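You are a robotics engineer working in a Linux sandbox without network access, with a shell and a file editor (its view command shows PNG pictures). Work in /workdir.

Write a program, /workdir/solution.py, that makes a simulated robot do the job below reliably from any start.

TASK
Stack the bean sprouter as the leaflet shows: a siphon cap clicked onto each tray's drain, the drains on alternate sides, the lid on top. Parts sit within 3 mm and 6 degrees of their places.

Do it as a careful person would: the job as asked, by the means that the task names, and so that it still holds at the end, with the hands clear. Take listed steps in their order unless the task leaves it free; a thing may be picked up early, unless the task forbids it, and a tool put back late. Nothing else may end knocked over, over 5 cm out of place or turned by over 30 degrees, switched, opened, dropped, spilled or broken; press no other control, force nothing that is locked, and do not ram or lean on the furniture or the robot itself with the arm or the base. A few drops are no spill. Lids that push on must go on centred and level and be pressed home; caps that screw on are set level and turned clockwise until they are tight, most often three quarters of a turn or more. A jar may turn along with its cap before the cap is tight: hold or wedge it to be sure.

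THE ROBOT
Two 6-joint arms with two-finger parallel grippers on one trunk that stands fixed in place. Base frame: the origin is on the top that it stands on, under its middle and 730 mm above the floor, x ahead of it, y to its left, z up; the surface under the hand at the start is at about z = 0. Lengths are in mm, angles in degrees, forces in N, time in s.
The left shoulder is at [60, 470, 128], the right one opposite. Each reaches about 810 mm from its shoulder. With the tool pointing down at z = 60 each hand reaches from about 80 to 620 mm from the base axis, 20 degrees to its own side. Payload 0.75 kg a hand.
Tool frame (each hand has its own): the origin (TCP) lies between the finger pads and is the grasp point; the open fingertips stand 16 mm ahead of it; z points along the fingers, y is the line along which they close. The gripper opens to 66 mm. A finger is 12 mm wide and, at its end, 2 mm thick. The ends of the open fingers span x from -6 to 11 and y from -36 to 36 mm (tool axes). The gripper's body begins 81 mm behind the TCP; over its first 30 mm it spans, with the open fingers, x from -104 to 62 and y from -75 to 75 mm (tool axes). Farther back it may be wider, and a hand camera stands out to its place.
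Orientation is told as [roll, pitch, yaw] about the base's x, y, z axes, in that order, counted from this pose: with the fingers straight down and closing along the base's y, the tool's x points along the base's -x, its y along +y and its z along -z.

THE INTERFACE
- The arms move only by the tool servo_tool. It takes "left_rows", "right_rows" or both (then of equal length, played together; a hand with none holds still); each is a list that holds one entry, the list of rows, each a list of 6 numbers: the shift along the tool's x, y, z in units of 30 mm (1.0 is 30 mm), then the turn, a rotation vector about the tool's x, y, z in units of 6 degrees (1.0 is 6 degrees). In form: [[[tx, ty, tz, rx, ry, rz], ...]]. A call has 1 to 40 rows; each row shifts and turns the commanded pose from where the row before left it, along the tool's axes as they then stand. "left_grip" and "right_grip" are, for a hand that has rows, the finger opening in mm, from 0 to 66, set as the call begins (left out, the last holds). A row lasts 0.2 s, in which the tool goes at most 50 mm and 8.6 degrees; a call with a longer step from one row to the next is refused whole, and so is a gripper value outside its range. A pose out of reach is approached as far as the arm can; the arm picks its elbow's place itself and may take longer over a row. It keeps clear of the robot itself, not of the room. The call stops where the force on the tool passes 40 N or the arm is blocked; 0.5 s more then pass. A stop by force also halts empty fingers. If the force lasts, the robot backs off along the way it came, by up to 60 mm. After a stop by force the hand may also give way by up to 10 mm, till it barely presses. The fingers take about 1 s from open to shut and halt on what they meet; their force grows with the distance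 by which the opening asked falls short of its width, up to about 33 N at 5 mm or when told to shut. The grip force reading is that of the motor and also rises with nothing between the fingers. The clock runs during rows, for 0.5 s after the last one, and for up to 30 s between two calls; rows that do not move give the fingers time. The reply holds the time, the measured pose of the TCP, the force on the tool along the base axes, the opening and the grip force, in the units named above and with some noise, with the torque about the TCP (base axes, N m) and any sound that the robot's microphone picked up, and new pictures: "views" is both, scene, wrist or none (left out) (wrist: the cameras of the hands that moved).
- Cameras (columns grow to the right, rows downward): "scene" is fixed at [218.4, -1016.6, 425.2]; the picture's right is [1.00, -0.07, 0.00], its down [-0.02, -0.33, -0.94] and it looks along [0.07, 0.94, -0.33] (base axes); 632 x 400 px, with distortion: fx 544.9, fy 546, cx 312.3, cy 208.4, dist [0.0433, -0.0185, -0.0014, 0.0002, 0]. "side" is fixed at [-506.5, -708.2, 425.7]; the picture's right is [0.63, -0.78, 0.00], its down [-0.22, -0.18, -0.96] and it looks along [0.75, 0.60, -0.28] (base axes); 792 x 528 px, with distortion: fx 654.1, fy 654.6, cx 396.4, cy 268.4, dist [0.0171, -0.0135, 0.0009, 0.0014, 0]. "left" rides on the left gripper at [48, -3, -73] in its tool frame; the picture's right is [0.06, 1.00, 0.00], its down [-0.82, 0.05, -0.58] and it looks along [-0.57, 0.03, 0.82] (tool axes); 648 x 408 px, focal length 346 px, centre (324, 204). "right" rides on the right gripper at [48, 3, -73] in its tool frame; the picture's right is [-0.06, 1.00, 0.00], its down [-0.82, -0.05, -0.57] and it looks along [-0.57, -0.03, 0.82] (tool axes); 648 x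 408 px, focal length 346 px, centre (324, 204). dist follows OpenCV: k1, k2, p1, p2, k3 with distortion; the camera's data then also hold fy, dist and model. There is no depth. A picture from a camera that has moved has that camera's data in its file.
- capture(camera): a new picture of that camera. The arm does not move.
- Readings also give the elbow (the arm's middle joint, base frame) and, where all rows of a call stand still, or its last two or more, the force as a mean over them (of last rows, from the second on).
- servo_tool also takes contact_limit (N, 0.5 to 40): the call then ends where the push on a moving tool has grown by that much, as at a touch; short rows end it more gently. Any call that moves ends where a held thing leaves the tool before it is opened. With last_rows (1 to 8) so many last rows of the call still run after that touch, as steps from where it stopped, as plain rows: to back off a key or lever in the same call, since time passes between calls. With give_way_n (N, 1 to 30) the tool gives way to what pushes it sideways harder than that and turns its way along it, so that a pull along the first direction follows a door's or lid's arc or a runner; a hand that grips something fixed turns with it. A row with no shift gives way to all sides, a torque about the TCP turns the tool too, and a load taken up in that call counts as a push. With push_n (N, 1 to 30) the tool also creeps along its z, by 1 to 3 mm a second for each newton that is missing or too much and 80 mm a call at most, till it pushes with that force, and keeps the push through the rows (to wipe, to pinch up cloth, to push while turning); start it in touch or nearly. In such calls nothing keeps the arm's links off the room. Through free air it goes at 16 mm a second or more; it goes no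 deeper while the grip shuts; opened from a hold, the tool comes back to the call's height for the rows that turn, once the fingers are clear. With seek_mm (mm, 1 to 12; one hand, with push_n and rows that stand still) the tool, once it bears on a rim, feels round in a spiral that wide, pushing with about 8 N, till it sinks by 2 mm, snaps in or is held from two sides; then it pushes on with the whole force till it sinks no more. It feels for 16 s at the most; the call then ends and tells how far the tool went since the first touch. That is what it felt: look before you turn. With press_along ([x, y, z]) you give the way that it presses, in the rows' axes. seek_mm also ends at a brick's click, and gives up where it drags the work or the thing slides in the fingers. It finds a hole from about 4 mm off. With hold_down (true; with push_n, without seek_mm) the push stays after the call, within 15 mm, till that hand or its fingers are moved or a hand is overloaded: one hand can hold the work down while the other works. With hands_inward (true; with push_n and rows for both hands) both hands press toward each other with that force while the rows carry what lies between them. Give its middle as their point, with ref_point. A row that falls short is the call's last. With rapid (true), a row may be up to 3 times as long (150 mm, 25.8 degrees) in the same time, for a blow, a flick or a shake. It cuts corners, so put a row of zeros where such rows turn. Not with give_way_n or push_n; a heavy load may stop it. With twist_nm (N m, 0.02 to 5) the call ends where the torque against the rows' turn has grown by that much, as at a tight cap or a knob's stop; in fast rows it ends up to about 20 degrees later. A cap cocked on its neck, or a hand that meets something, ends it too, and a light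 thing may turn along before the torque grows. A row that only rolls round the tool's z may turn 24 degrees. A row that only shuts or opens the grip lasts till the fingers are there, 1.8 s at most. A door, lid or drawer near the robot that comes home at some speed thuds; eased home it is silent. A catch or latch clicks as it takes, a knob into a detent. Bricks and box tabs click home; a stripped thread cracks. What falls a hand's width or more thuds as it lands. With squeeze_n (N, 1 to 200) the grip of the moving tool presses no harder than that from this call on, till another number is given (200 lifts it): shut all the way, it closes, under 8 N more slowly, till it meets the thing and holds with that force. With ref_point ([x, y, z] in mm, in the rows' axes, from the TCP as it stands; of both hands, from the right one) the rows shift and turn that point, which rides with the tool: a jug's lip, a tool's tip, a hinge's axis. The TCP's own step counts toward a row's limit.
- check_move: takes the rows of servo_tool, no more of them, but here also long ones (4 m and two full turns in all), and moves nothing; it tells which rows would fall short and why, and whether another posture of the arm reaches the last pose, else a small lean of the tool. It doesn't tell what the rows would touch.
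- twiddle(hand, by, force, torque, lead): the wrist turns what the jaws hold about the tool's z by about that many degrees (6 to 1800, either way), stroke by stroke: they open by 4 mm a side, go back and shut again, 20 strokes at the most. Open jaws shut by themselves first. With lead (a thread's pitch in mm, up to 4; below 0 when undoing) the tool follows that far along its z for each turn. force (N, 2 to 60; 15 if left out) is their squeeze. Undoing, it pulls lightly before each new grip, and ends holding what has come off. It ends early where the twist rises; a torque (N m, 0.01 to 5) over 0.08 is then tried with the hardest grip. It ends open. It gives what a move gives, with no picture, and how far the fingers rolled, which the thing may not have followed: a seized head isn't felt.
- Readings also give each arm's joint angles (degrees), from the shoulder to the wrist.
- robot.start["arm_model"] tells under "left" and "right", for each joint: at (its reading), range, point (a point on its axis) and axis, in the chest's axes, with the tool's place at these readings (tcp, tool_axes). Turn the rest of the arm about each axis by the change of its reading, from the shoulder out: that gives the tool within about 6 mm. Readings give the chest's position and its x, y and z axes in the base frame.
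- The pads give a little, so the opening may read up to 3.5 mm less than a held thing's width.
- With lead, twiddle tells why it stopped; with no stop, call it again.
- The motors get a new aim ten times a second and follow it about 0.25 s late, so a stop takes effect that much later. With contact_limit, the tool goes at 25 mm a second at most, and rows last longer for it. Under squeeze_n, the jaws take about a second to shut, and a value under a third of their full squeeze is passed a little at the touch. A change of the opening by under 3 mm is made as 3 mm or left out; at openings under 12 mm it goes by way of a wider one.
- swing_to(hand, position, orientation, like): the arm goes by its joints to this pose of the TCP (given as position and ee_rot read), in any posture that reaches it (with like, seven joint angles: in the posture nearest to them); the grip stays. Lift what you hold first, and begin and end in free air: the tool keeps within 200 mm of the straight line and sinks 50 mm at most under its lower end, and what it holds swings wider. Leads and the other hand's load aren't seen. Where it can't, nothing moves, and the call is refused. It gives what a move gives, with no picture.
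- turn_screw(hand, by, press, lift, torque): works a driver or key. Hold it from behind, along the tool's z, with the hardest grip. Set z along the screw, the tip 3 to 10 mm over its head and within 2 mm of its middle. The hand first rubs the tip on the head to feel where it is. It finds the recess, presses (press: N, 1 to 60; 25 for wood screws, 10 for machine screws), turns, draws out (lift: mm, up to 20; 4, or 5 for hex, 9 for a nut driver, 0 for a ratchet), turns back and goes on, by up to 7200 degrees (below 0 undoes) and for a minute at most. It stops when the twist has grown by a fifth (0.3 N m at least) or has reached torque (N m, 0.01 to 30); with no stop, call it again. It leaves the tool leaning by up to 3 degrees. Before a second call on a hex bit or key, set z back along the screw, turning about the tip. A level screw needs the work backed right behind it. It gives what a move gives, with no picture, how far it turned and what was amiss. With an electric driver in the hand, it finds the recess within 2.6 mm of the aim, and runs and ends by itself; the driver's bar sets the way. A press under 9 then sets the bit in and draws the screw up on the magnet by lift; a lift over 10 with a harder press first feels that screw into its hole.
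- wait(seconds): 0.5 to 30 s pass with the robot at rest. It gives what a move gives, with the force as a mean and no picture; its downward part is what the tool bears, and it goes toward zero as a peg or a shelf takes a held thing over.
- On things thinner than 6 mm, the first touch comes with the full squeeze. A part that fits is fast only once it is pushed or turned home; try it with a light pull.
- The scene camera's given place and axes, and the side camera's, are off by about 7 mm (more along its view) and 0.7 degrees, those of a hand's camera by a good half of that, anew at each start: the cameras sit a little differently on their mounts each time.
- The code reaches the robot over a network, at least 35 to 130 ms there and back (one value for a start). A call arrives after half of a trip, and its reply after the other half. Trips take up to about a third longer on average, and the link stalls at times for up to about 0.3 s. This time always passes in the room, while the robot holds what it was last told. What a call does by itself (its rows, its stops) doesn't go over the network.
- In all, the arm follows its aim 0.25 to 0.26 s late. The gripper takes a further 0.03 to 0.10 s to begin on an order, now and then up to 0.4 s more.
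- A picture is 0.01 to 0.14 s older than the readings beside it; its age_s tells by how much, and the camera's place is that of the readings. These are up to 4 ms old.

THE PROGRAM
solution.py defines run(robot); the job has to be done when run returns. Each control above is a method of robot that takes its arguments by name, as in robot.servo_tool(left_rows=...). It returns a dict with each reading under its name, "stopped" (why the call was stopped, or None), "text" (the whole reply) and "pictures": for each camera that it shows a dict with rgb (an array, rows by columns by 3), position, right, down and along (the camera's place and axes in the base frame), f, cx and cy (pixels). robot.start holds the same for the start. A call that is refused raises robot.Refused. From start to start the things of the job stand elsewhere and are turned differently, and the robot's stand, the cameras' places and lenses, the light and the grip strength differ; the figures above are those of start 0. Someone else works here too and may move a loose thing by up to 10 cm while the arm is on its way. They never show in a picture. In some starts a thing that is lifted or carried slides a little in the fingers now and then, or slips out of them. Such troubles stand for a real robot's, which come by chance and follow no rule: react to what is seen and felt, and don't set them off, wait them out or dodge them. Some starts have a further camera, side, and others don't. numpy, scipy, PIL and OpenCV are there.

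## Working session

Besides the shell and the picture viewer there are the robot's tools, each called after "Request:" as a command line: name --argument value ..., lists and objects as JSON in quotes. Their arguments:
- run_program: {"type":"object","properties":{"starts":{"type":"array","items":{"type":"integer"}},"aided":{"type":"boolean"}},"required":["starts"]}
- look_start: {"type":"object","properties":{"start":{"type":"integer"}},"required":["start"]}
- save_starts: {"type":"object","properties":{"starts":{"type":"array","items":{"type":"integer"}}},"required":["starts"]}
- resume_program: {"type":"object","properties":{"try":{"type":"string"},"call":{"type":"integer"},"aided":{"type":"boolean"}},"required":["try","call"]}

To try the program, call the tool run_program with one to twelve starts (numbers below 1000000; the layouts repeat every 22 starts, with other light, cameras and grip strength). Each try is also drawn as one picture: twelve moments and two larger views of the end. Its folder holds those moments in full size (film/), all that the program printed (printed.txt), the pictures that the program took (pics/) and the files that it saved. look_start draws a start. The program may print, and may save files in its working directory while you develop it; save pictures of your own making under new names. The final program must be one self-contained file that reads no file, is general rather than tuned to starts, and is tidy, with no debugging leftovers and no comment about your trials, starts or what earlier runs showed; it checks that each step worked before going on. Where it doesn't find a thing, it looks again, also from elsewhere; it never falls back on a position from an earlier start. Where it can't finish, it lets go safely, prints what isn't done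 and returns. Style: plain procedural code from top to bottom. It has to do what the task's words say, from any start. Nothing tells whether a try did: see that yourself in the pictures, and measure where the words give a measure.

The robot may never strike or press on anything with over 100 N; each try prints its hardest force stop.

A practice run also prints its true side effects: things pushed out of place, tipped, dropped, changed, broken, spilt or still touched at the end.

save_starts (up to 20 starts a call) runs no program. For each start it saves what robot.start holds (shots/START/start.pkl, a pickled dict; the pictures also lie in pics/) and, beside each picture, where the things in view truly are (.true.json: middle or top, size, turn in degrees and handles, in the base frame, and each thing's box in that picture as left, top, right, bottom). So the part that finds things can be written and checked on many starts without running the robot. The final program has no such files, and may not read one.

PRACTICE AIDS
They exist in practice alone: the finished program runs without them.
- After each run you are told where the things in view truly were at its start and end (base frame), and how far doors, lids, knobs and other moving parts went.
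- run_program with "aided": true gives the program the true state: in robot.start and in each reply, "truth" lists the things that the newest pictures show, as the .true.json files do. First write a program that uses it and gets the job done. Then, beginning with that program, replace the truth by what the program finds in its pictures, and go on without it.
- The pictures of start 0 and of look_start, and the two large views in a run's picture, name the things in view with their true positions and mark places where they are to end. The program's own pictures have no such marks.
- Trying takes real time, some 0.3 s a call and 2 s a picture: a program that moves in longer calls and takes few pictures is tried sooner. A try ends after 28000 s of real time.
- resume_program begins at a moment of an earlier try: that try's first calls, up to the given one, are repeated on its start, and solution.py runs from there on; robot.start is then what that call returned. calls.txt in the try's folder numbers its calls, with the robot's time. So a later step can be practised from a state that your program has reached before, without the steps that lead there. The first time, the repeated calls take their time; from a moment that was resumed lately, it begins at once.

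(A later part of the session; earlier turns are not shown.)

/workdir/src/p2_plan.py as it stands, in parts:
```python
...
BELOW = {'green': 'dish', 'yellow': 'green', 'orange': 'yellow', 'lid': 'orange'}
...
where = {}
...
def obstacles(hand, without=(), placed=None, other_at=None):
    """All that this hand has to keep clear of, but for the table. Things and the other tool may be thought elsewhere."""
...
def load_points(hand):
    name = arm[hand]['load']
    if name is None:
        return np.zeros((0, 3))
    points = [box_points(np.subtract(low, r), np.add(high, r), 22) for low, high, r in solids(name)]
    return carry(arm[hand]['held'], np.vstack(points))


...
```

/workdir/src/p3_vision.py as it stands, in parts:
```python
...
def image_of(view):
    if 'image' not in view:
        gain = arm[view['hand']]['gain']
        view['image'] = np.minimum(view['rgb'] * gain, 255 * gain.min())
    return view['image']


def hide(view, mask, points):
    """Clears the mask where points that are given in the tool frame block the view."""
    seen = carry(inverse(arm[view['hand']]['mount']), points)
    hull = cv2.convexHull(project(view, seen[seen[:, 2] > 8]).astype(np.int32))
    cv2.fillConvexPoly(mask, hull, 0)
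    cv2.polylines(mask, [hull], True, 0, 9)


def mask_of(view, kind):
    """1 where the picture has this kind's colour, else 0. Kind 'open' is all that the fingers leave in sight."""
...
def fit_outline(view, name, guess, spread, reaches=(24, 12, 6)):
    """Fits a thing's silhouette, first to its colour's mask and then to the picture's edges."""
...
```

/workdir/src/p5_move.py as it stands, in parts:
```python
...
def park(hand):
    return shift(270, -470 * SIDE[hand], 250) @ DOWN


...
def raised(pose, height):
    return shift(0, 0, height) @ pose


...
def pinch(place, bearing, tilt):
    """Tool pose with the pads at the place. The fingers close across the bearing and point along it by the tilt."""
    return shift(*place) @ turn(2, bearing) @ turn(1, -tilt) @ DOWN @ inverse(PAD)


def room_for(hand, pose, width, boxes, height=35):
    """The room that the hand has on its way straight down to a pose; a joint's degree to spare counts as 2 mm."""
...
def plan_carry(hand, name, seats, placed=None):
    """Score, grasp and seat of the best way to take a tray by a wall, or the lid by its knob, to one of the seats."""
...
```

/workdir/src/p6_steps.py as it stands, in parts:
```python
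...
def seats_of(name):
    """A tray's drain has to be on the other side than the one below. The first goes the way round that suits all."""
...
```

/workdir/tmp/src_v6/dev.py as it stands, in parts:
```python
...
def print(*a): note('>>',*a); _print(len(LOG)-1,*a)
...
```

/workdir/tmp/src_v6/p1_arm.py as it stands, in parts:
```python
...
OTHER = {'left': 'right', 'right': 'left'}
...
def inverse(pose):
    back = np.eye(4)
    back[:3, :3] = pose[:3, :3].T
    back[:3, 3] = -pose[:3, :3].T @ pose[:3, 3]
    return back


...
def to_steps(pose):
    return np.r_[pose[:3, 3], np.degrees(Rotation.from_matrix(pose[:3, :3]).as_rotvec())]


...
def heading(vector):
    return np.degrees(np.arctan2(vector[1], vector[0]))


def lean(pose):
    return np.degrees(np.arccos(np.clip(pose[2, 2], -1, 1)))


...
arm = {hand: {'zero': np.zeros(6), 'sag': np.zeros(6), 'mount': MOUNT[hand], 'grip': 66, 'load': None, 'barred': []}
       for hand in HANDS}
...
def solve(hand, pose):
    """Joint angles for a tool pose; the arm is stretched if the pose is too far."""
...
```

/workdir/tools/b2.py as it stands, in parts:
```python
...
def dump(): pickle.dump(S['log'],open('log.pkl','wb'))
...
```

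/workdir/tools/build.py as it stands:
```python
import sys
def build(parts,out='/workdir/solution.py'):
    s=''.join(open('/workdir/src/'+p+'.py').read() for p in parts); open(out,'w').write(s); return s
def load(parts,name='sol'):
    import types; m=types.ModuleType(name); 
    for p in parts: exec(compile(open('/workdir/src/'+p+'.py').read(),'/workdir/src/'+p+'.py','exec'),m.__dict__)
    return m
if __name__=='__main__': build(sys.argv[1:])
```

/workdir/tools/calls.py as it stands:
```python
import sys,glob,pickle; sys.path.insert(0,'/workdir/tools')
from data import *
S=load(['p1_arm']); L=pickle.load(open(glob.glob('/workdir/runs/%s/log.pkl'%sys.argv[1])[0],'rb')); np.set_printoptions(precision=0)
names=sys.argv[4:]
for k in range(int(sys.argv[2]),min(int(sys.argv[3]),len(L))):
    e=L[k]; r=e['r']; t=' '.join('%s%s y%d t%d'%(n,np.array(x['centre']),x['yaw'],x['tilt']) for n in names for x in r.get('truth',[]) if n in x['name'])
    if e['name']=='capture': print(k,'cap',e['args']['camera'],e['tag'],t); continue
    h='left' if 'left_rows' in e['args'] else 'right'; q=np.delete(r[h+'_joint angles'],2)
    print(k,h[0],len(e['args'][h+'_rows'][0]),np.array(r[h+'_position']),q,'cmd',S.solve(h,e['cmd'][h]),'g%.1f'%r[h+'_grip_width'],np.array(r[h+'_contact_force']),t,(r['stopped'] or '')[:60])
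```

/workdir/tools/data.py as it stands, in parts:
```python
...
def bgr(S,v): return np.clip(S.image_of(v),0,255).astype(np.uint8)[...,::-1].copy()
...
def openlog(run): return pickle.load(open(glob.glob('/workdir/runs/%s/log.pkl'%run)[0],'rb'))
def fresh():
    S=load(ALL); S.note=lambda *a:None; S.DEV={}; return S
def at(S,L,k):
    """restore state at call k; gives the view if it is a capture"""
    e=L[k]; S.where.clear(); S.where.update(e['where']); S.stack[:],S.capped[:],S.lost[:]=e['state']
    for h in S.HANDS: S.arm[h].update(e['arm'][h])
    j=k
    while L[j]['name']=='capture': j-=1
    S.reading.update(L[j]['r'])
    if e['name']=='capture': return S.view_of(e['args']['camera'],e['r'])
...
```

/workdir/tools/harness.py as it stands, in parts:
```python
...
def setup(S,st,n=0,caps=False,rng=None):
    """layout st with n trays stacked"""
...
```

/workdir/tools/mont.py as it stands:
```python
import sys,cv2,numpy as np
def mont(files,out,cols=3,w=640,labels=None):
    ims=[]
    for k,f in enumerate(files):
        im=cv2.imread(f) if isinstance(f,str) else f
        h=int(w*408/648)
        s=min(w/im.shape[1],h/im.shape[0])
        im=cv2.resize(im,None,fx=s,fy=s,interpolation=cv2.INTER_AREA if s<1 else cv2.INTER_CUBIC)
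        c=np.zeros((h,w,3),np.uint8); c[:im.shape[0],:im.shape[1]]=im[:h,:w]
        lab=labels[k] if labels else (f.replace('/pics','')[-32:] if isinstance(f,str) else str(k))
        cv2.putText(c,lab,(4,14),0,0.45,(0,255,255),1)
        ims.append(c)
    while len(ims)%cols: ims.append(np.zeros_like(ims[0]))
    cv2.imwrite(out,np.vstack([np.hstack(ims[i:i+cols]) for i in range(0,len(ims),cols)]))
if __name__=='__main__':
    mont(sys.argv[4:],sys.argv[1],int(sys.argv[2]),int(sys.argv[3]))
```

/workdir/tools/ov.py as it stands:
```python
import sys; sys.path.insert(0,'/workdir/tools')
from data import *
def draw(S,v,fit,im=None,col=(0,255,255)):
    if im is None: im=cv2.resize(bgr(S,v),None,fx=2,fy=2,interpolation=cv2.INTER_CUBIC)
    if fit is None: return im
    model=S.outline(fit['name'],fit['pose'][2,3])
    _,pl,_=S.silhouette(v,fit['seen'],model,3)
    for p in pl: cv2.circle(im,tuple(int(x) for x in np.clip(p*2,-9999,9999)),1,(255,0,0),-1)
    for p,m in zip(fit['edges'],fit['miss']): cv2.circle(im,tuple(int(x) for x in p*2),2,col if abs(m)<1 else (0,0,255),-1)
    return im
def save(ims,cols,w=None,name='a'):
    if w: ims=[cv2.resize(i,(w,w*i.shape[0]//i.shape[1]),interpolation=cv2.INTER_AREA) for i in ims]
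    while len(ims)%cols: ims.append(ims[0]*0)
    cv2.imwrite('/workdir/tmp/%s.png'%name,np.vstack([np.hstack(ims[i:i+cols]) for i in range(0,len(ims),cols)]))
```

View /workdir/tmp/a.png

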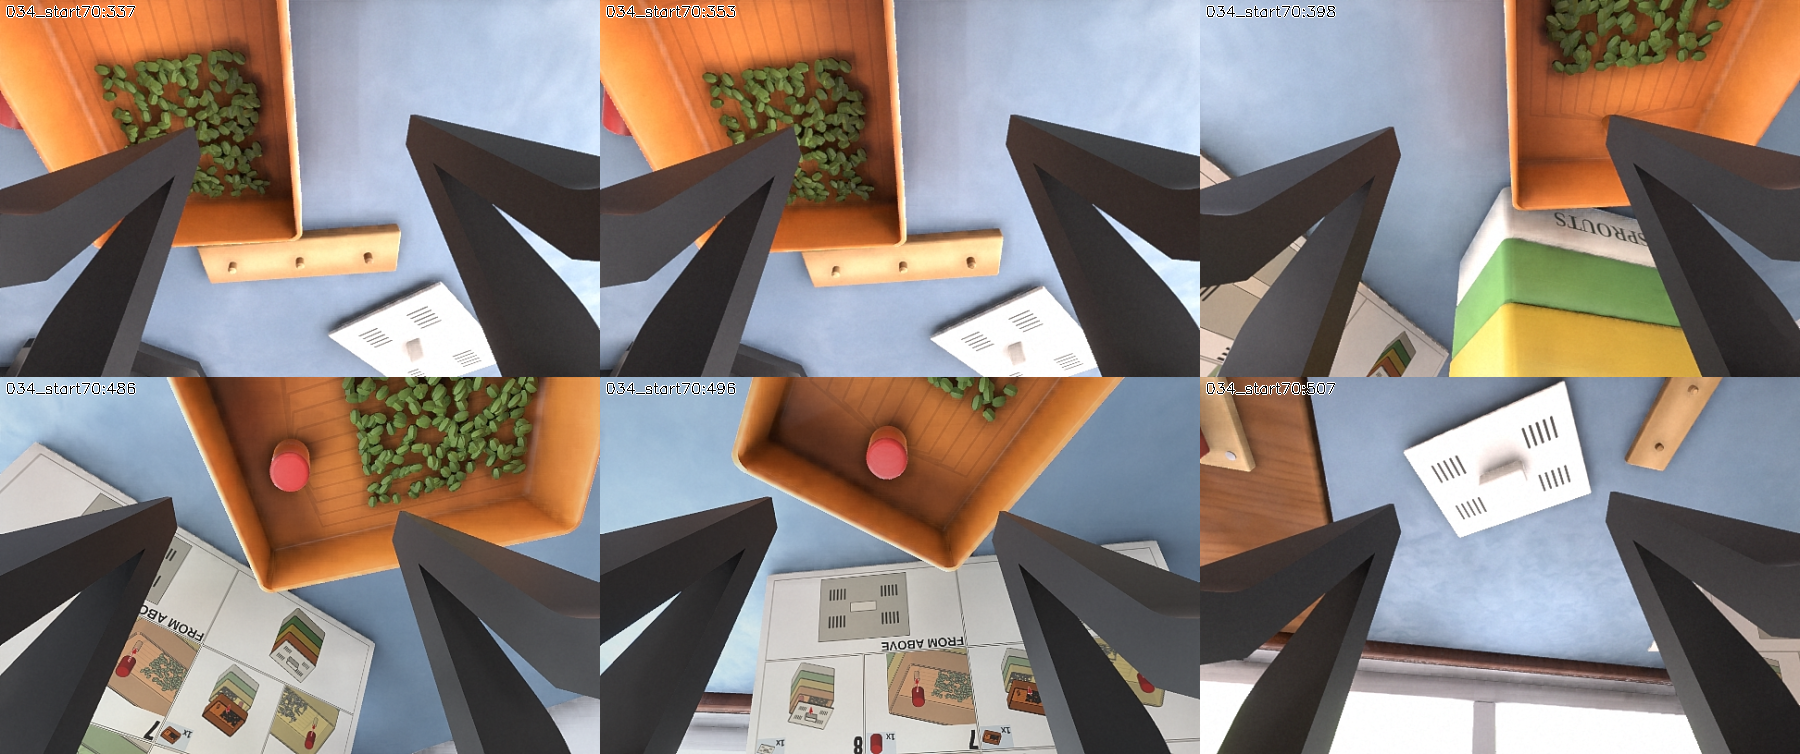

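```bash
cd /workdir; export OMP_NUM_THREADS=1; cat > tmp/t.py <<'E'
import sys; sys.path.insert(0,'/workdir/tools')
from ov import *
S=fresh(); L=openlog('034_start70'); ims=[]
for k,sp,re in ((337,(8,8,2,1,1,4),(20,10,6)),(486,(8,8,2,.5,.5,3),(40,20,10,6)),(496,(8,8,2,.5,.5,3),(40,20,10,6))):
    v=at(S,L,k); st=S.strays; S.strays=lambda *a:(print('strays',st(*a)),False)[1]
    f=S.fit_outline(v,'orange',S.where['orange'],sp,re); S.strays=st
    print(k,f and (S.to_steps(S.inverse(S.where['orange'])@f['pose']),f['match'],f['whole']))
    ims+=[draw(S,v,f),cv2.cvtColor(cv2.resize((S.mask_of(v,'orange')*255).astype(np.uint8),None,fx=2,fy=2),cv2.COLOR_GRAY2BGR)]
save(ims,2,900)
at(S,L,507)
for n,p in S.where.items(): print(n,p[:3,3],S.heading(p[:3,0]))
seats=S.seats_of('lid')
for hand in S.HANDS:
  boxes=S.obstacles(hand,['lid'],None,S.park(S.OTHER[hand]))
  for b in (0,180):
    for tilt in (0,-10,10,-20,20,-30,30,-40,40):
        g=S.pinch((0,0,23),b,tilt); st=S.where['lid']@g
        print(hand,b,tilt,'%.0f %.0f'%(S.room_for(hand,st,34,boxes,60),S.room_for(hand,S.raised(st,45),66,boxes,0)),[('%.0f'%S.room_for(hand,p@g,26,boxes),S.solve(hand,p@g).round()) for p in seats])
E
python3 tmp/t.py
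```

```text
strays True
337 (array([-11.18,   2.44,  -0.94,   0.88,  -0.13,  -0.23]), np.float64(0.6583850931677019), np.float64(0.2158859470468432))
strays False
486 (array([-4.18,  1.59,  1.53, -0.1 , -0.12, -0.15]), np.float64(0.3425414364640884), np.float64(0.11764705882352941))
strays False
496 (array([ 1.77, -0.84, -3.85,  0.27,  0.01, -0.14]), np.float64(0.5680473372781065), np.float64(0.16))
green [254.02  31.65  39.  ] -26.348247205467068
yellow [254.02  31.65  79.  ] 153.65175279453294
orange [254.02  31.65 119.  ] -26.348247205467082
dish [254.02  31.65   0.  ] 153.65175279453297
lid [ 380.77 -412.39    0.  ] 124.2283117598557
leaflet [540. 104.   0.] -78.00000000000001
rack [ 276. -276.    0.] 0.0
left 0 0 -1 -1 [('38', array([-66.,  24.,  63.,  -0.,  93., 140.])), ('38', array([-66.,  25.,  61.,   0.,  93., -40.]))]
left 0 -10 -1 -1 [('38', array([-69.,  18.,  73.,   7.,  81., 136.])), ('15', array([-63.,  33.,  49.,  -6., 106., -38.]))]
left 0 10 -1 -1 [('17', array([-64.,  32.,  51.,  -6., 105., 141.])), ('38', array([-69.,  19.,  72.,   7.,  82., -43.]))]
left 0 -20 -1 -1 [('37', array([-73.,  13.,  82.,  15.,  71., 131.])), ('-1', array([-61.,  43.,  34., -13., 119., -39.]))]
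left 0 20 -1 -1 [('-1', array([-61.,  41.,  37., -13., 118., 140.])), ('37', array([-72.,  14.,  81.,  15.,  72., -49.]))]
left 0 -30 -1 -1 [('36', array([-76.,   9.,  91.,  26.,  62., 122.])), ('-1', array([-59.,  56.,  11., -23., 136., -46.]))]
left 0 30 -1 -1 [('-1', array([-59.,  56.,  11., -23., 136., 133.])), ('37', array([-75.,  10.,  89.,  25.,  62., -57.]))]
left 0 -40 -1 -1 [('35', array([-79.,   7.,  98.,  39.,  55., 110.])), ('-1', array([-58.,  59.,  11., -32., 141., -51.]))]
left 0 40 -1 -1 [('-1', array([-58.,  59.,  11., -32., 141., 129.])), ('36', array([-79.,   7.,  97.,  38.,  55., -69.]))]
left 180 0 -1 -1 [('38', array([-66.,  25.,  61.,   0.,  93., -40.])), ('38', array([-66.,  24.,  63.,  -0.,  93., 140.]))]
left 180 -10 -1 -1 [('15', array([-63.,  33.,  49.,  -6., 106., -38.])), ('38', array([-69.,  18.,  73.,   7.,  81., 136.]))]
left 180 10 -1 -1 [('38', array([-69.,  19.,  72.,   7.,  82., -43.])), ('17', array([-64.,  32.,  51.,  -6., 105., 141.]))]
left 180 -20 -1 -1 [('-1', array([-61.,  43.,  34., -13., 119., -39.])), ('37', array([-73.,  13.,  82.,  15.,  71., 131.]))]
left 180 20 -1 -1 [('37', array([-72.,  14.,  81.,  15.,  72., -49.])), ('-1', array([-61.,  41.,  37., -13., 118., 140.]))]
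left 180 -30 -1 -1 [('-1', array([-59.,  56.,  11., -23., 136., -46.])), ('36', array([-76.,   9.,  91.,  26.,  62., 122.]))]
left 180 30 -1 -1 [('37', array([-75.,  10.,  89.,  25.,  62., -57.])), ('-1', array([-59.,  56.,  11., -23., 136., 133.]))]
left 180 -40 -1 -1 [('-1', array([-58.,  59.,  11., -32., 141., -51.])), ('35', array([-79.,   7.,  98.,  39.,  55., 110.]))]
left 180 40 -1 -1 [('36', array([-79.,   7.,  97.,  38.,  55., -69.])), ('-1', array([-58.,  59.,  11., -32., 141., 129.]))]
right 0 0 75 92 [('-1', array([ 69.,  44.,  28.,   0., 108., -84.])), ('-1', array([ 69.,  44.,  29.,  -0., 107.,  95.]))]
right 0 -10 67 85 [('-1', array([ 73.,  47.,  24., -11., 110., -84.])), ('-1', array([ 65.,  42.,  32.,  10., 105.,  94.]))]
right 0 10 86 95 [('-1', array([ 65.,  43.,  32.,  10., 105., -86.])), ('-1', array([ 72.,  46.,  25., -11., 110.,  95.]))]
right 0 -20 65 81 [('-1', array([ 77.,  50.,  21., -21., 113., -85.])), ('-1', array([ 61.,  41.,  36.,  20., 103.,  92.]))]
right 0 20 74 79 [('-1', array([ 62.,  42.,  35.,  21., 103., -88.])), ('-1', array([ 76.,  49.,  21., -21., 113.,  95.]))]
right 0 -30 44 76 [('-1', array([ 80.,  53.,  17., -32., 115., -86.])), ('-1', array([ 57.,  41.,  40.,  30., 101.,  89.]))]
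right 0 30 61 68 [('-1', array([ 58.,  41.,  39.,  30., 101., -90.])), ('-1', array([ 79.,  53.,  18., -32., 115.,  93.]))]
right 0 -40 18 63 [('-1', array([ 83.,  56.,  15., -43., 117., -88.])), ('14', array([ 54.,  42.,  43.,  40., 100.,  86.]))]
right 0 40 48 59 [('12', array([ 55.,  42.,  42.,  40., 100., -93.])), ('-1', array([ 82.,  56.,  15., -43., 116.,  91.]))]
right 180 0 75 93 [('-1', array([ 69.,  44.,  29.,  -0., 107.,  95.])), ('-1', array([ 69.,  44.,  28.,   0., 108., -84.]))]
right 180 -10 87 99 [('-1', array([ 65.,  42.,  32.,  10., 105.,  94.])), ('-1', array([ 73.,  47.,  24., -11., 110., -84.]))]
right 180 10 67 85 [('-1', array([ 72.,  46.,  25., -11., 110.,  95.])), ('-1', array([ 65.,  43.,  32.,  10., 105., -86.]))]
right 180 -20 86 99 [('-1', array([ 61.,  41.,  36.,  20., 103.,  92.])), ('-1', array([ 77.,  50.,  21., -21., 113., -85.]))]
right 180 20 66 81 [('-1', array([ 76.,  49.,  21., -21., 113.,  95.])), ('-1', array([ 62.,  42.,  35.,  21., 103., -88.]))]
right 180 -30 61 86 [('-1', array([ 57.,  41.,  40.,  30., 101.,  89.])), ('-1', array([ 80.,  53.,  17., -32., 115., -86.]))]
right 180 30 63 77 [('-1', array([ 79.,  53.,  18., -32., 115.,  93.])), ('-1', array([ 58.,  41.,  39.,  30., 101., -90.]))]
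right 180 -40 35 72 [('14', array([ 54.,  42.,  43.,  40., 100.,  86.])), ('-1', array([ 83.,  56.,  15., -43., 117., -88.]))]
right 180 40 47 73 [('-1', array([ 82.,  56.,  15., -43., 116.,  91.])), ('12', array([ 55.,  42.,  42.,  40., 100., -93.]))]
```

View /workdir/tmp/a.png

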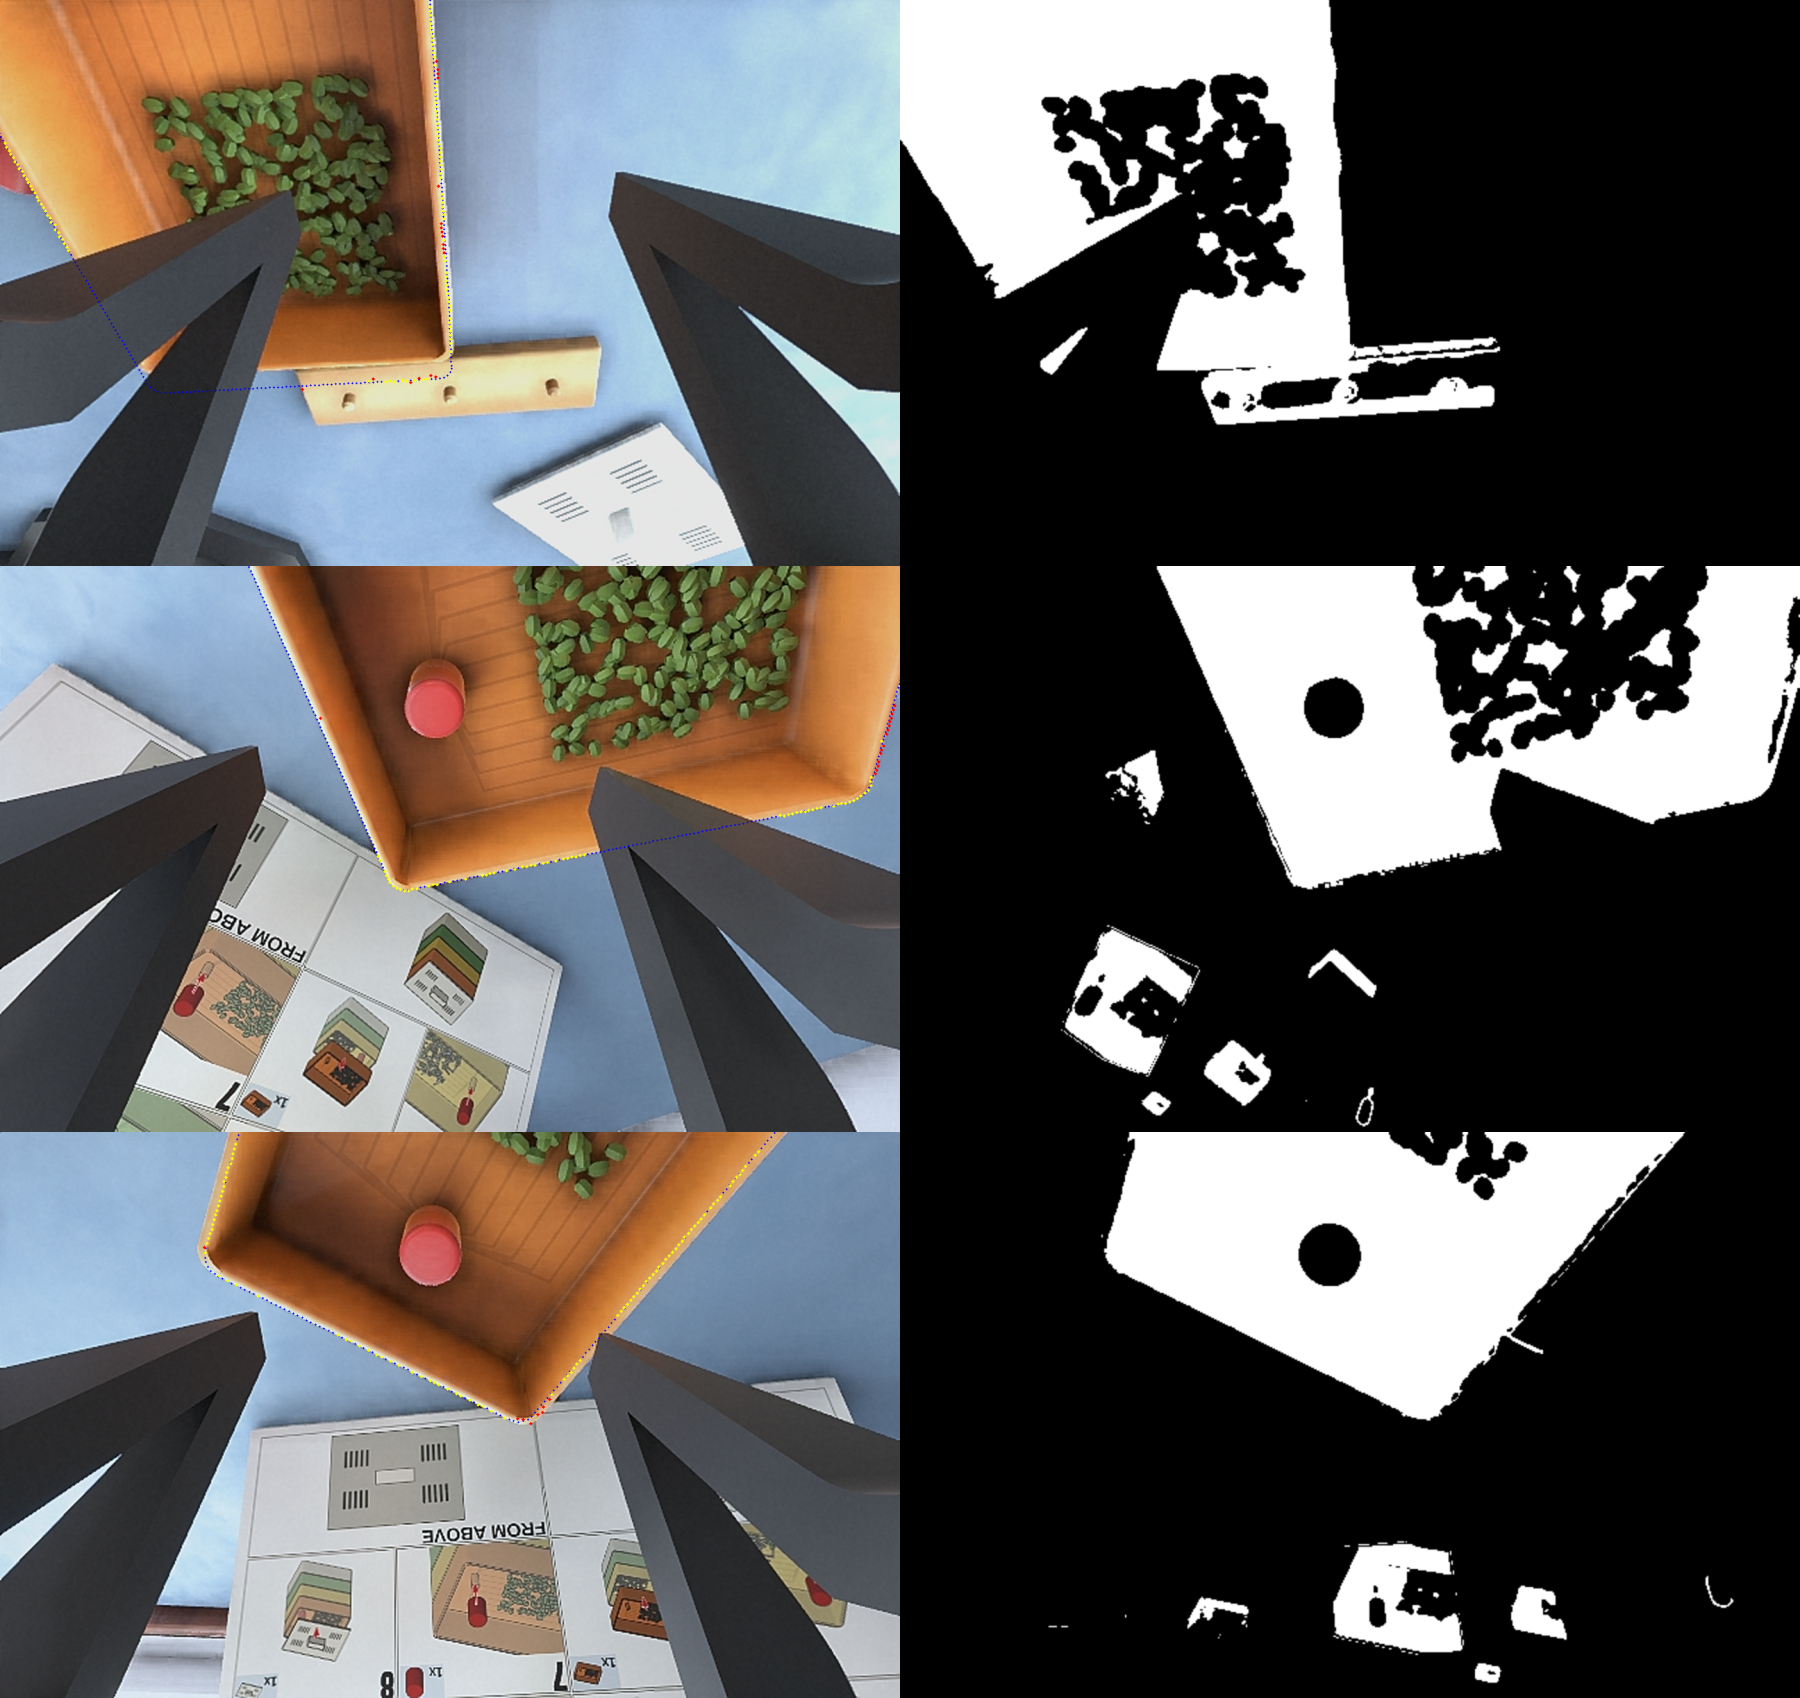

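```bash
cd /workdir; export OMP_NUM_THREADS=1; cat tools/harness.py; cat > tmp/t.py <<'E'
import sys; sys.path.insert(0,'/workdir/tools')
from harness import *
from data import *
S=fresh(); rng=np.random.default_rng(0)
for lay in range(22):
    setup(S,lay,3,False,rng)
    seats=S.seats_of('lid'); out=[]
    for hand in S.HANDS:
        sc,g,p=S.plan_carry(hand,'lid',seats)
        out.append('%s %.0f'%(hand,sc)+('' if g is None else ' t%.0f q3 %.0f'%(S.lean(g@S.DOWN),S.solve(hand,p@g)[2])))
    print(lay,'dish',S.where['dish'][:2,3],'%.0f'%np.linalg.norm(S.where['dish'][:2,3]-[60,-470]),'lid',S.where['lid'][:2,3],out)
E
python3 tmp/t.py; python3 tools/calls.py 034_start70 0 2 lid dish orange; ls -d runs/*_start{4,26,48}
```

```text
import sys; sys.path.insert(0,'/workdir/tools')
from data import *
LAY=pickle.load(open('/workdir/tmp/layouts.pkl','rb'))
def put(S,h,pose):
    S.reading[h+'_position']=pose[:3,3]; S.reading[h+'_ee_rot']=S.Rotation.from_matrix((pose@S.inverse(S.DOWN))[:3,:3]).as_euler('xyz',degrees=True); S.reading[h+'_grip_width']=66.
def setup(S,st,n=0,caps=False,rng=None):
    """layout st with n trays stacked"""
    P=LAY[st]; S.where.clear(); S.stack[:]=['dish']; S.capped[:]=[]; S.lost[:]=[]
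    for h in S.HANDS: put(S,h,S.park(h)); S.arm[h].update(load=None,grip=66)
    for k,p in P.items():
        if k.startswith('cap'):
            if caps: S.where[k]=S.cap_frame(np.array(p['centre']),S.turn(2,rng.uniform(0,360))[:3,0])
        else: S.where[k]=p.copy()
    S.where['leaflet']=S.facing(S.where['leaflet'],S.turn(2,-90))
    for t in S.TRAYS[:n]:
        S.where[t]=S.seat(t,S.where[S.BELOW[t]])@S.turn(2,180); S.stack.append(t)
0 dish [234.  12.] 512 lid [ 461. -394.] ['left -99', 'right 22 t10 q3 62']
1 dish [221.   3.] 500 lid [ 361. -450.] ['left -99', 'right 24 t0 q3 54']
2 dish [245. -49.] 460 lid [ 337. -488.] ['left -99', 'right 24 t0 q3 70']
3 dish [296.   5.] 530 lid [ 364. -416.] ['left -99', 'right 21 t10 q3 50']
4 dish [250.  29.] 534 lid [ 382. -409.] ['left -99', 'right -0 t30 q3 42']
5 dish [230. -21.] 480 lid [ 269. -434.] ['left -99', 'right 24 t0 q3 61']
6 dish [200.  -8.] 483 lid [ 277. -458.] ['left -99', 'right 24 t0 q3 61']
7 dish [293.  -3.] 522 lid [ 429. -440.] ['left -99', 'right 22 t10 q3 58']
8 dish [294. -15.] 512 lid [ 274. -460.] ['left -99', 'right 24 t0 q3 49']
9 dish [267. -23.] 493 lid [ 297. -446.] ['left -99', 'right 24 t0 q3 57']
10 dish [206.  13.] 505 lid [ 393. -419.] ['left -99', 'right 24 t0 q3 50']
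11 dish [194.  38.] 525 lid [ 362. -424.] ['left -99', 'right 22 t10 q3 58']
12 dish [187. -32.] 456 lid [ 269. -488.] ['left -99', 'right 24 t0 q3 70']
13 dish [283.  -2.] 518 lid [ 427. -297.] ['left -99', 'right 22 t10 q3 53']
14 dish [135.  14.] 490 lid [ 390. -444.] ['left -99', 'right 24 t0 q3 57']
15 dish [258.  10.] 519 lid [ 370. -419.] ['left -99', 'right 21 t10 q3 59']
16 dish [213.  13.] 507 lid [ 267. -408.] ['left -99', 'right 24 t0 q3 51']
17 dish [265.  11.] 523 lid [ 380. -428.] ['left -99', 'right 21 t10 q3 59']
18 dish [271.  28.] 541 lid [ 335. -436.] ['left -99', 'right 19 t20 q3 51']
19 dish [287.  12.] 533 lid [ 311. -378.] ['left -99', 'right 18 t20 q3 49']
20 dish [180.  -5.] 480 lid [ 260. -451.] ['left -99', 'right 24 t0 q3 62']
21 dish [172.  25.] 508 lid [ 256. -456.] ['left -99', 'right 22 t0 q3 48']
runs/007_start4
runs/008_start4
runs/010_start4
runs/018_start4
runs/019_start4
runs/020_start4
runs/023_start4
runs/031_start26Traceback (most recent call last):
  File "/workdir/tools/calls.py", line 9, in <module>
    print(k,h[0],len(e['args'][h+'_rows'][0]),np.array(r[h+'_position']),q,'cmd',S.solve(h,e['cmd'][h]),'g%.1f'%r[h+'_grip_width'],np.array(r[h+'_contact_force']),t,(r['stopped'] or '')[:60])
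                     ~~~~~~~~~^^^^^^^^^^^
KeyError: 'right_rows'
ls: cannot access 'runs/*_start48': No such file or directory
```

```bash
cd /workdir; export OMP_NUM_THREADS=1; cat tools/ev_cache.py | head -60; ls -la tmp/*.pkl; cat > tmp/t.py <<'E'
import sys; sys.path.insert(0,'/workdir/tools')
from ov import *
S=fresh(); L=openlog('034_start70'); ims=[]
for k,(x,y),d in ((486,(225,105),(1,0)),(496,(470,105),(1,0)),(496,(140,50),(1,0))):
    v=at(S,L,k); im=S.image_of(v); hsv=cv2.cvtColor(cv2.GaussianBlur(im,(0,0),.8)/255,cv2.COLOR_RGB2HSV)
    print(k,S.arm[v['hand']]['gain'])
    for i in range(0,30,1): print('  ',x+i,v['rgb'][y,x+i],hsv[y,x+i],S.mask_of(v,'orange')[y,x+i])
    ims.append(cv2.resize(bgr(S,v)[y-40:y+40,x-30:x+60],None,fx=6,fy=6,interpolation=cv2.INTER_NEAREST))
save(ims,3)
E
python3 tmp/t.py
```

```text
import sys; sys.path.insert(0,'/workdir/tools')
from data import *
import os
# caches the pictures that go with notes of the given kinds: ev_cache.py out kinds(comma) runs...
out=[]; kinds=sys.argv[2].split(',')
for pat in sys.argv[3:]:
    for d in sorted(glob.glob('/workdir/runs/'+pat)):
        run=os.path.basename(d); L=openlog(run); step=''
        lines=open(d+'/notes.txt').read().split('\n') if os.path.exists(d+'/notes.txt') else open(d+'/printed.txt').read().split('\n')
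        for l in lines:
            w=l.split()
            if len(w)<2 or not w[0].isdigit(): continue
            if w[1]=='==': step=' '.join(w[2:])
            kind='abovecap' if w[1:3]==['above','cap'] else w[1]
            k=int(w[0])
            if kind in kinds and L[k]['name']=='capture':
                j=k
                while L[j]['name']=='capture': j-=1
                out.append((run,k,kind,step,[dict(name='x',r={a:b for a,b in L[j]['r'].items() if a!='pictures'}),L[k]]))
pickle.dump(out,open('/workdir/tmp/%s.pkl'%sys.argv[1],'wb')); print(len(out))
-rw-r--r-- 1 agent agent    160999 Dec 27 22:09 tmp/R.pkl
-rw-r--r-- 1 agent agent  15210848 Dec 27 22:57 tmp/base.pkl
-rw-r--r-- 1 agent agent   3259137 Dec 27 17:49 tmp/cal.pkl
-rw-r--r-- 1 agent agent 468661419 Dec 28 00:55 tmp/caps.pkl
-rw-r--r-- 1 agent agent    101071 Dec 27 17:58 tmp/fric.pkl
-rw-r--r-- 1 agent agent     13093 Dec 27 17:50 tmp/geo.pkl
-rw-r--r-- 1 agent agent     13093 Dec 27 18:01 tmp/geo2.pkl
-rw-r--r-- 1 agent agent     35388 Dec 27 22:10 tmp/layouts.pkl
-rw-r--r-- 1 agent agent   1605483 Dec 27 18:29 tmp/lin.pkl
-rw-r--r-- 1 agent agent  68061976 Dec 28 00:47 tmp/mid.pkl
-rw-r--r-- 1 agent agent      3829 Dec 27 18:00 tmp/mounts.pkl
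-rw-r--r-- 1 agent agent 448693168 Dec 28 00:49 tmp/press.pkl
-rw-r--r-- 1 agent agent     80781 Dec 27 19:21 tmp/self.pkl
-rw-r--r-- 1 agent agent    329406 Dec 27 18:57 tmp/sv0.pkl
-rw-r--r-- 1 agent agent    343751 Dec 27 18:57 tmp/sv1.pkl
-rw-r--r-- 1 agent agent    329612 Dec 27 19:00 tmp/sv10.pkl
-rw-r--r-- 1 agent agent    310259 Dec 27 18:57 tmp/sv11.pkl
-rw-r--r-- 1 agent agent    325426 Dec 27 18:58 tmp/sv12.pkl
-rw-r--r-- 1 agent agent    354552 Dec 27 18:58 tmp/sv13.pkl
-rw-r--r-- 1 agent agent    292068 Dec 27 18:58 tmp/sv14.pkl
-rw-r--r-- 1 agent agent    316847 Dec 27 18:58 tmp/sv15.pkl
-rw-r--r-- 1 agent agent    338756 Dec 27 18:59 tmp/sv16.pkl
-rw-r--r-- 1 agent agent    291821 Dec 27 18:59 tmp/sv17.pkl
-rw-r--r-- 1 agent agent    336270 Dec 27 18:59 tmp/sv18.pkl
-rw-r--r-- 1 agent agent    338698 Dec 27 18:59 tmp/sv19.pkl
-rw-r--r-- 1 agent agent    306416 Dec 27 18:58 tmp/sv2.pkl
-rw-r--r-- 1 agent agent    285229 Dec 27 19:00 tmp/sv20.pkl
-rw-r--r-- 1 agent agent    298094 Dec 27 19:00 tmp/sv21.pkl
-rw-r--r-- 1 agent agent    334772 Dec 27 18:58 tmp/sv3.pkl
-rw-r--r-- 1 agent agent    316797 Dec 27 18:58 tmp/sv4.pkl
-rw-r--r-- 1 agent agent    296871 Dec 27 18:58 tmp/sv5.pkl
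-rw-r--r-- 1 agent agent    323970 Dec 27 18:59 tmp/sv6.pkl
-rw-r--r-- 1 agent agent    329047 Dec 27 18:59 tmp/sv7.pkl
-rw-r--r-- 1 agent agent    301161 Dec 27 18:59 tmp/sv8.pkl
-rw-r--r-- 1 agent agent    308718 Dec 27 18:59 tmp/sv9.pkl
-rw-r--r-- 1 agent agent     35388 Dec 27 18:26 tmp/truth.pkl
486 [0.97 1.   1.04]
   225 [144 162 175] [208.12   0.2    0.78] 0.0
   226 [233 245 243] [193.64   0.09   0.85] 0.0
   227 [241 243 224] [97.55  0.05  0.9 ] 0.0
   228 [235 225 190] [48.69  0.14  0.9 ] 0.0
   229 [240 212 167] [37.53  0.26  0.9 ] 0.0
   230 [228 181 128] [31.66  0.38  0.88] 0.0
   231 [228 162 106] [27.83  0.49  0.86] 1.0
   232 [219 140  85] [25.32  0.58  0.83] 1.0
   233 [205 119  64] [23.89  0.66  0.79] 1.0
   234 [194 104  50] [23.07  0.71  0.76] 1.0
   235 [198 105  51] [22.73  0.73  0.75] 1.0
   236 [197 101  45] [22.79  0.75  0.76] 1.0
   237 [198 102  44] [22.96  0.76  0.76] 1.0
   238 [199 101  43] [22.91  0.77  0.76] 1.0
   239 [196  99  41] [22.76  0.78  0.75] 1.0
   240 [195  97  40] [22.54  0.78  0.74] 1.0
   241 [193  95  40] [22.34  0.78  0.73] 1.0
   242 [189  92  37] [22.32  0.79  0.72] 1.0
   243 [184  89  35] [22.27  0.79  0.71] 1.0
   244 [181  87  34] [22.09  0.8   0.69] 1.0
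   245 [177  85  33] [22.    0.8   0.68] 1.0
   246 [173  83  32] [22.    0.8   0.66] 1.0
   247 [169  80  30] [22.03  0.81  0.64] 1.0
   248 [163  77  29] [21.92  0.81  0.63] 1.0
   249 [159  75  29] [21.71  0.8   0.61] 1.0
   250 [158  75  31] [21.54  0.8   0.6 ] 1.0
   251 [151  71  27] [21.51  0.81  0.58] 1.0
   252 [146  70  28] [21.45  0.81  0.56] 1.0
   253 [142  67  27] [21.32  0.8   0.54] 1.0
   254 [134  63  25] [21.42  0.8   0.51] 1.0
496 [0.97 1.   1.04]
   470 [224 172 113] [32.69  0.46  0.86] 0.0
   471 [224 173 113] [32.81  0.45  0.85] 0.0
   472 [223 174 118] [32.32  0.42  0.84] 0.0
   473 [218 174 128] [31.07  0.34  0.82] 0.0
   474 [231 200 172] [28.14  0.22  0.79] 0.0
   475 [220 205 199] [11.32  0.07  0.7 ] 0.0
   476 [124 127 137] [226.12   0.1    0.64] 0.0
   477 [124 139 158] [216.34   0.23   0.64] 0.0
   478 [123 143 165] [213.9    0.28   0.66] 0.0
   479 [122 143 167] [213.29   0.31   0.67] 0.0
   480 [120 141 165] [213.25   0.31   0.67] 0.0
   481 [120 140 163] [213.07   0.31   0.67] 0.0
   482 [120 141 163] [212.59   0.31   0.67] 0.0
   483 [122 144 167] [212.54   0.31   0.68] 0.0
   484 [121 142 166] [212.75   0.32   0.68] 0.0
   485 [121 143 166] [212.54   0.32   0.68] 0.0
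   486 [121 143 167] [212.57   0.32   0.68] 0.0
   487 [122 142 165] [212.91   0.31   0.68] 0.0
   488 [121 142 166] [213.04   0.32   0.68] 0.0
   489 [121 143 167] [212.94   0.32   0.68] 0.0
   490 [121 142 167] [212.99   0.32   0.68] 0.0
   491 [122 143 166] [212.81   0.32   0.68] 0.0
   492 [121 142 165] [212.52   0.32   0.67] 0.0
   493 [120 142 165] [212.1    0.32   0.67] 0.0
   494 [119 143 166] [211.68   0.32   0.68] 0.0
   495 [120 144 167] [211.72   0.33   0.68] 0.0
   496 [120 142 166] [212.1    0.32   0.68] 0.0
   497 [120 142 165] [212.06   0.32   0.67] 0.0
   498 [122 145 167] [211.95   0.32   0.68] 0.0
   499 [122 144 167] [212.51   0.32   0.68] 0.0
496 [0.97 1.   1.04]
   140 [156 180 205] [211.99   0.29   0.84] 0.0
   141 [157 182 207] [211.89   0.29   0.84] 0.0
   142 [156 182 207] [211.86   0.29   0.84] 0.0
   143 [156 180 205] [212.08   0.29   0.84] 0.0
   144 [158 182 207] [212.27   0.29   0.84] 0.0
   145 [156 180 206] [212.27   0.29   0.84] 0.0
   146 [156 181 206] [212.15   0.29   0.84] 0.0
   147 [157 182 209] [212.15   0.29   0.84] 0.0
   148 [158 183 208] [211.98   0.28   0.84] 0.0
   149 [159 180 200] [211.94   0.22   0.81] 0.0
   150 [173 178 183] [211.77   0.08   0.75] 0.0
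   151 [208 190 168] [34.29  0.13  0.77] 0.0
   152 [211 178 135] [34.58  0.28  0.81] 0.0
   153 [218 179 128] [34.81  0.36  0.83] 0.0
   154 [220 182 129] [35.02  0.37  0.84] 0.0
   155 [222 183 131] [34.62  0.37  0.85] 0.0
   156 [224 182 132] [33.04  0.39  0.85] 0.0
   157 [223 173 122] [31.03  0.42  0.85] 0.0
   158 [219 161 106] [29.67  0.48  0.84] 1.0
   159 [218 152  93] [28.8   0.54  0.83] 1.0
   160 [213 142  81] [27.95  0.59  0.81] 1.0
   161 [208 132  72] [27.12  0.63  0.79] 1.0
   162 [201 123  64] [26.7   0.66  0.77] 1.0
   163 [195 118  58] [26.68  0.68  0.74] 1.0
   164 [190 112  53] [26.51  0.7   0.73] 1.0
   165 [192 113  54] [26.27  0.71  0.72] 1.0
   166 [182 104  46] [26.13  0.73  0.7 ] 1.0
   167 [180 103  47] [25.95  0.73  0.67] 1.0
   168 [171  97  42] [25.88  0.74  0.65] 1.0
   169 [165  93  40] [25.77  0.74  0.63] 1.0
```

View /workdir/tmp/a.png

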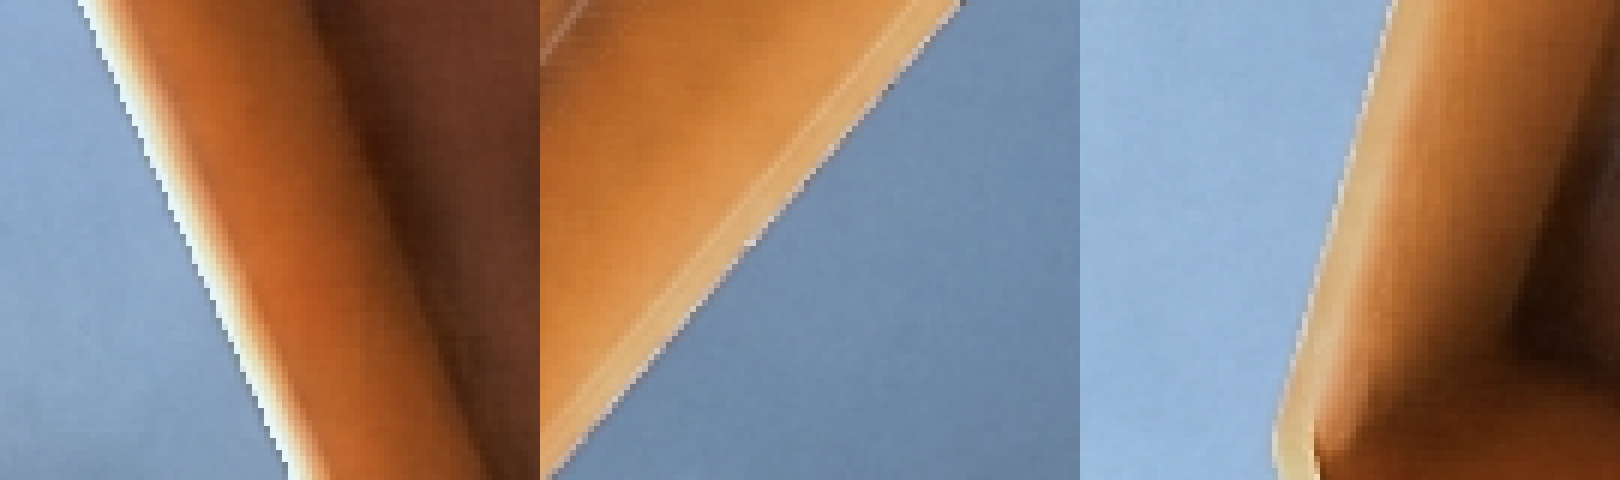

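```bash
cd /workdir; export OMP_NUM_THREADS=1; df -h . | tail -1; free -g | head -2; cp -r src tmp/src_v7; python3 tools/ev_cache.py fits look,above,ref,tray '033*' '034*'; cat tools/build.py tools/ed.py tools/mk.sh
cat > tools/ev_fits.py <<'E'
import sys; sys.path.insert(0,'/workdir/tools')
from ov import *
S=fresh(); D=pickle.load(open('/workdir/tmp/fits.pkl','rb')); R={}
for run,k,kind,step,L in D:
    name=[n for n in ('green','yellow','orange','lid') if n in step][0]
    v=at(S,L,1)
    if kind=='ref': name=S.BELOW[name]
    if name not in S.TRAYS: continue
    if kind=='tray' and S.arm[v['hand']]['load']: S.hide(v,S.mask_of(v,'open'),S.load_points(v['hand']))
    sp,re={'look':((15,15,.3 if S.where[name][2,3]<3 else 2,.5,.5,8),(45,24,12,6)),'above':((8,8,2,1,1,4),(20,10,6)),'ref':((8,8,3,.15,.15,5),(24,12,6)),'tray':((8,8,2,.5,.5,3),(40,20,10,6))}[kind]
    f=S.fit_outline(v,name,S.where[name],sp,re)
    R[run,k]=(kind,name,f and (S.to_steps(S.inverse(S.where[name])@f['pose']),f['match'],f['whole']))
pickle.dump(R,open('/workdir/tmp/fits_%s.pkl'%sys.argv[1],'wb'))
for kind in ('look','above','ref','tray'):
    for name in S.TRAYS:
        r=[x[2] for x in R.values() if x[:2]==(kind,name)]; g=[x for x in r if x]
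        if g: print(kind,name,len(r),'none',len(r)-len(g),'match',np.percentile([x[1] for x in g],[0,10,50]),'rms',np.sqrt(np.mean([x[0]**2 for x in g],0)))
if len(sys.argv)>2:
    O=pickle.load(open('/workdir/tmp/fits_%s.pkl'%sys.argv[2],'rb'))
    for key in R:
        a,b=O[key][2],R[key][2]
        if bool(a)!=bool(b) or a and (np.abs(a[0]-b[0])[:3].max()>1 or abs(a[1]-b[1])>.12): print(key,R[key][:2],a and (a[0][:3],round(a[1],2)),'->',b and (b[0][:3],round(b[1],2)))
E
python3 tools/ev_fits.py old
```

```text
/dev/vda        252G   14G   68G  17% /
               total        used        free      shared  buff/cache   available
Mem:               3           0           2           0           1           3
474
import sys
def build(parts,out='/workdir/solution.py'):
    s=''.join(open('/workdir/src/'+p+'.py').read() for p in parts); open(out,'w').write(s); return s
def load(parts,name='sol'):
    import types; m=types.ModuleType(name); 
    for p in parts: exec(compile(open('/workdir/src/'+p+'.py').read(),'/workdir/src/'+p+'.py','exec'),m.__dict__)
    return m
if __name__=='__main__': build(sys.argv[1:])
def edit(f,pairs):
    p='/workdir/src/'+f+'.py'; s=open(p).read()
    for a,b in pairs:
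        if isinstance(a,tuple):
            i=s.index(a[0]); j=s.index(a[1],i) if a[1] else len(s); s=s[:i]+b+s[j:]
        else:
            assert a in s,(f,a); s=s.replace(a,b)
    open(p,'w').write(s)
cd /workdir; python3 tools/build.py p1_arm p2_plan p3_vision p4_survey p4b_caps p5_move p6_steps "$@" dev; python3 -c "import solution"
python3 tools/lint.py
look green 29 none 0 match [0.49 0.69 0.9 ] rms [1.29 1.66 0.32 0.27 0.41 0.17]
look yellow 24 none 0 match [0.72 0.84 0.96] rms [1.03 1.16 0.31 0.22 0.25 0.1 ]
look orange 29 none 0 match [0.81 0.9  0.97] rms [0.8  0.79 0.33 0.4  0.53 0.22]
above green 29 none 5 match [0.75 0.9  0.97] rms [1.94 1.03 0.76 0.38 0.3  0.24]
above yellow 24 none 1 match [0.93 0.95 0.99] rms [1.09 1.42 0.79 0.25 0.17 0.16]
above orange 29 none 4 match [0.86 0.9  0.99] rms [0.99 1.15 0.69 0.43 0.36 0.21]
ref green 23 none 0 match [0.87 0.9  0.98] rms [1.07 0.8  0.64 0.1  0.1  0.15]
ref yellow 25 none 0 match [0.77 0.88 0.94] rms [0.94 0.75 1.51 0.09 0.09 0.25]
ref orange 23 none 0 match [0.65 0.76 0.87] rms [1.32 1.25 1.31 0.09 0.11 0.23]
tray green 63 none 0 match [0.28 0.72 0.87] rms [1.9  0.86 1.19 0.13 0.32 0.46]
tray yellow 48 none 0 match [0.53 0.77 0.95] rms [1.01 0.86 1.29 0.13 0.18 0.29]
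tray orange 48 none 0 match [0.34 0.7  0.92] rms [0.98 1.16 1.55 0.18 0.22 0.34]
```

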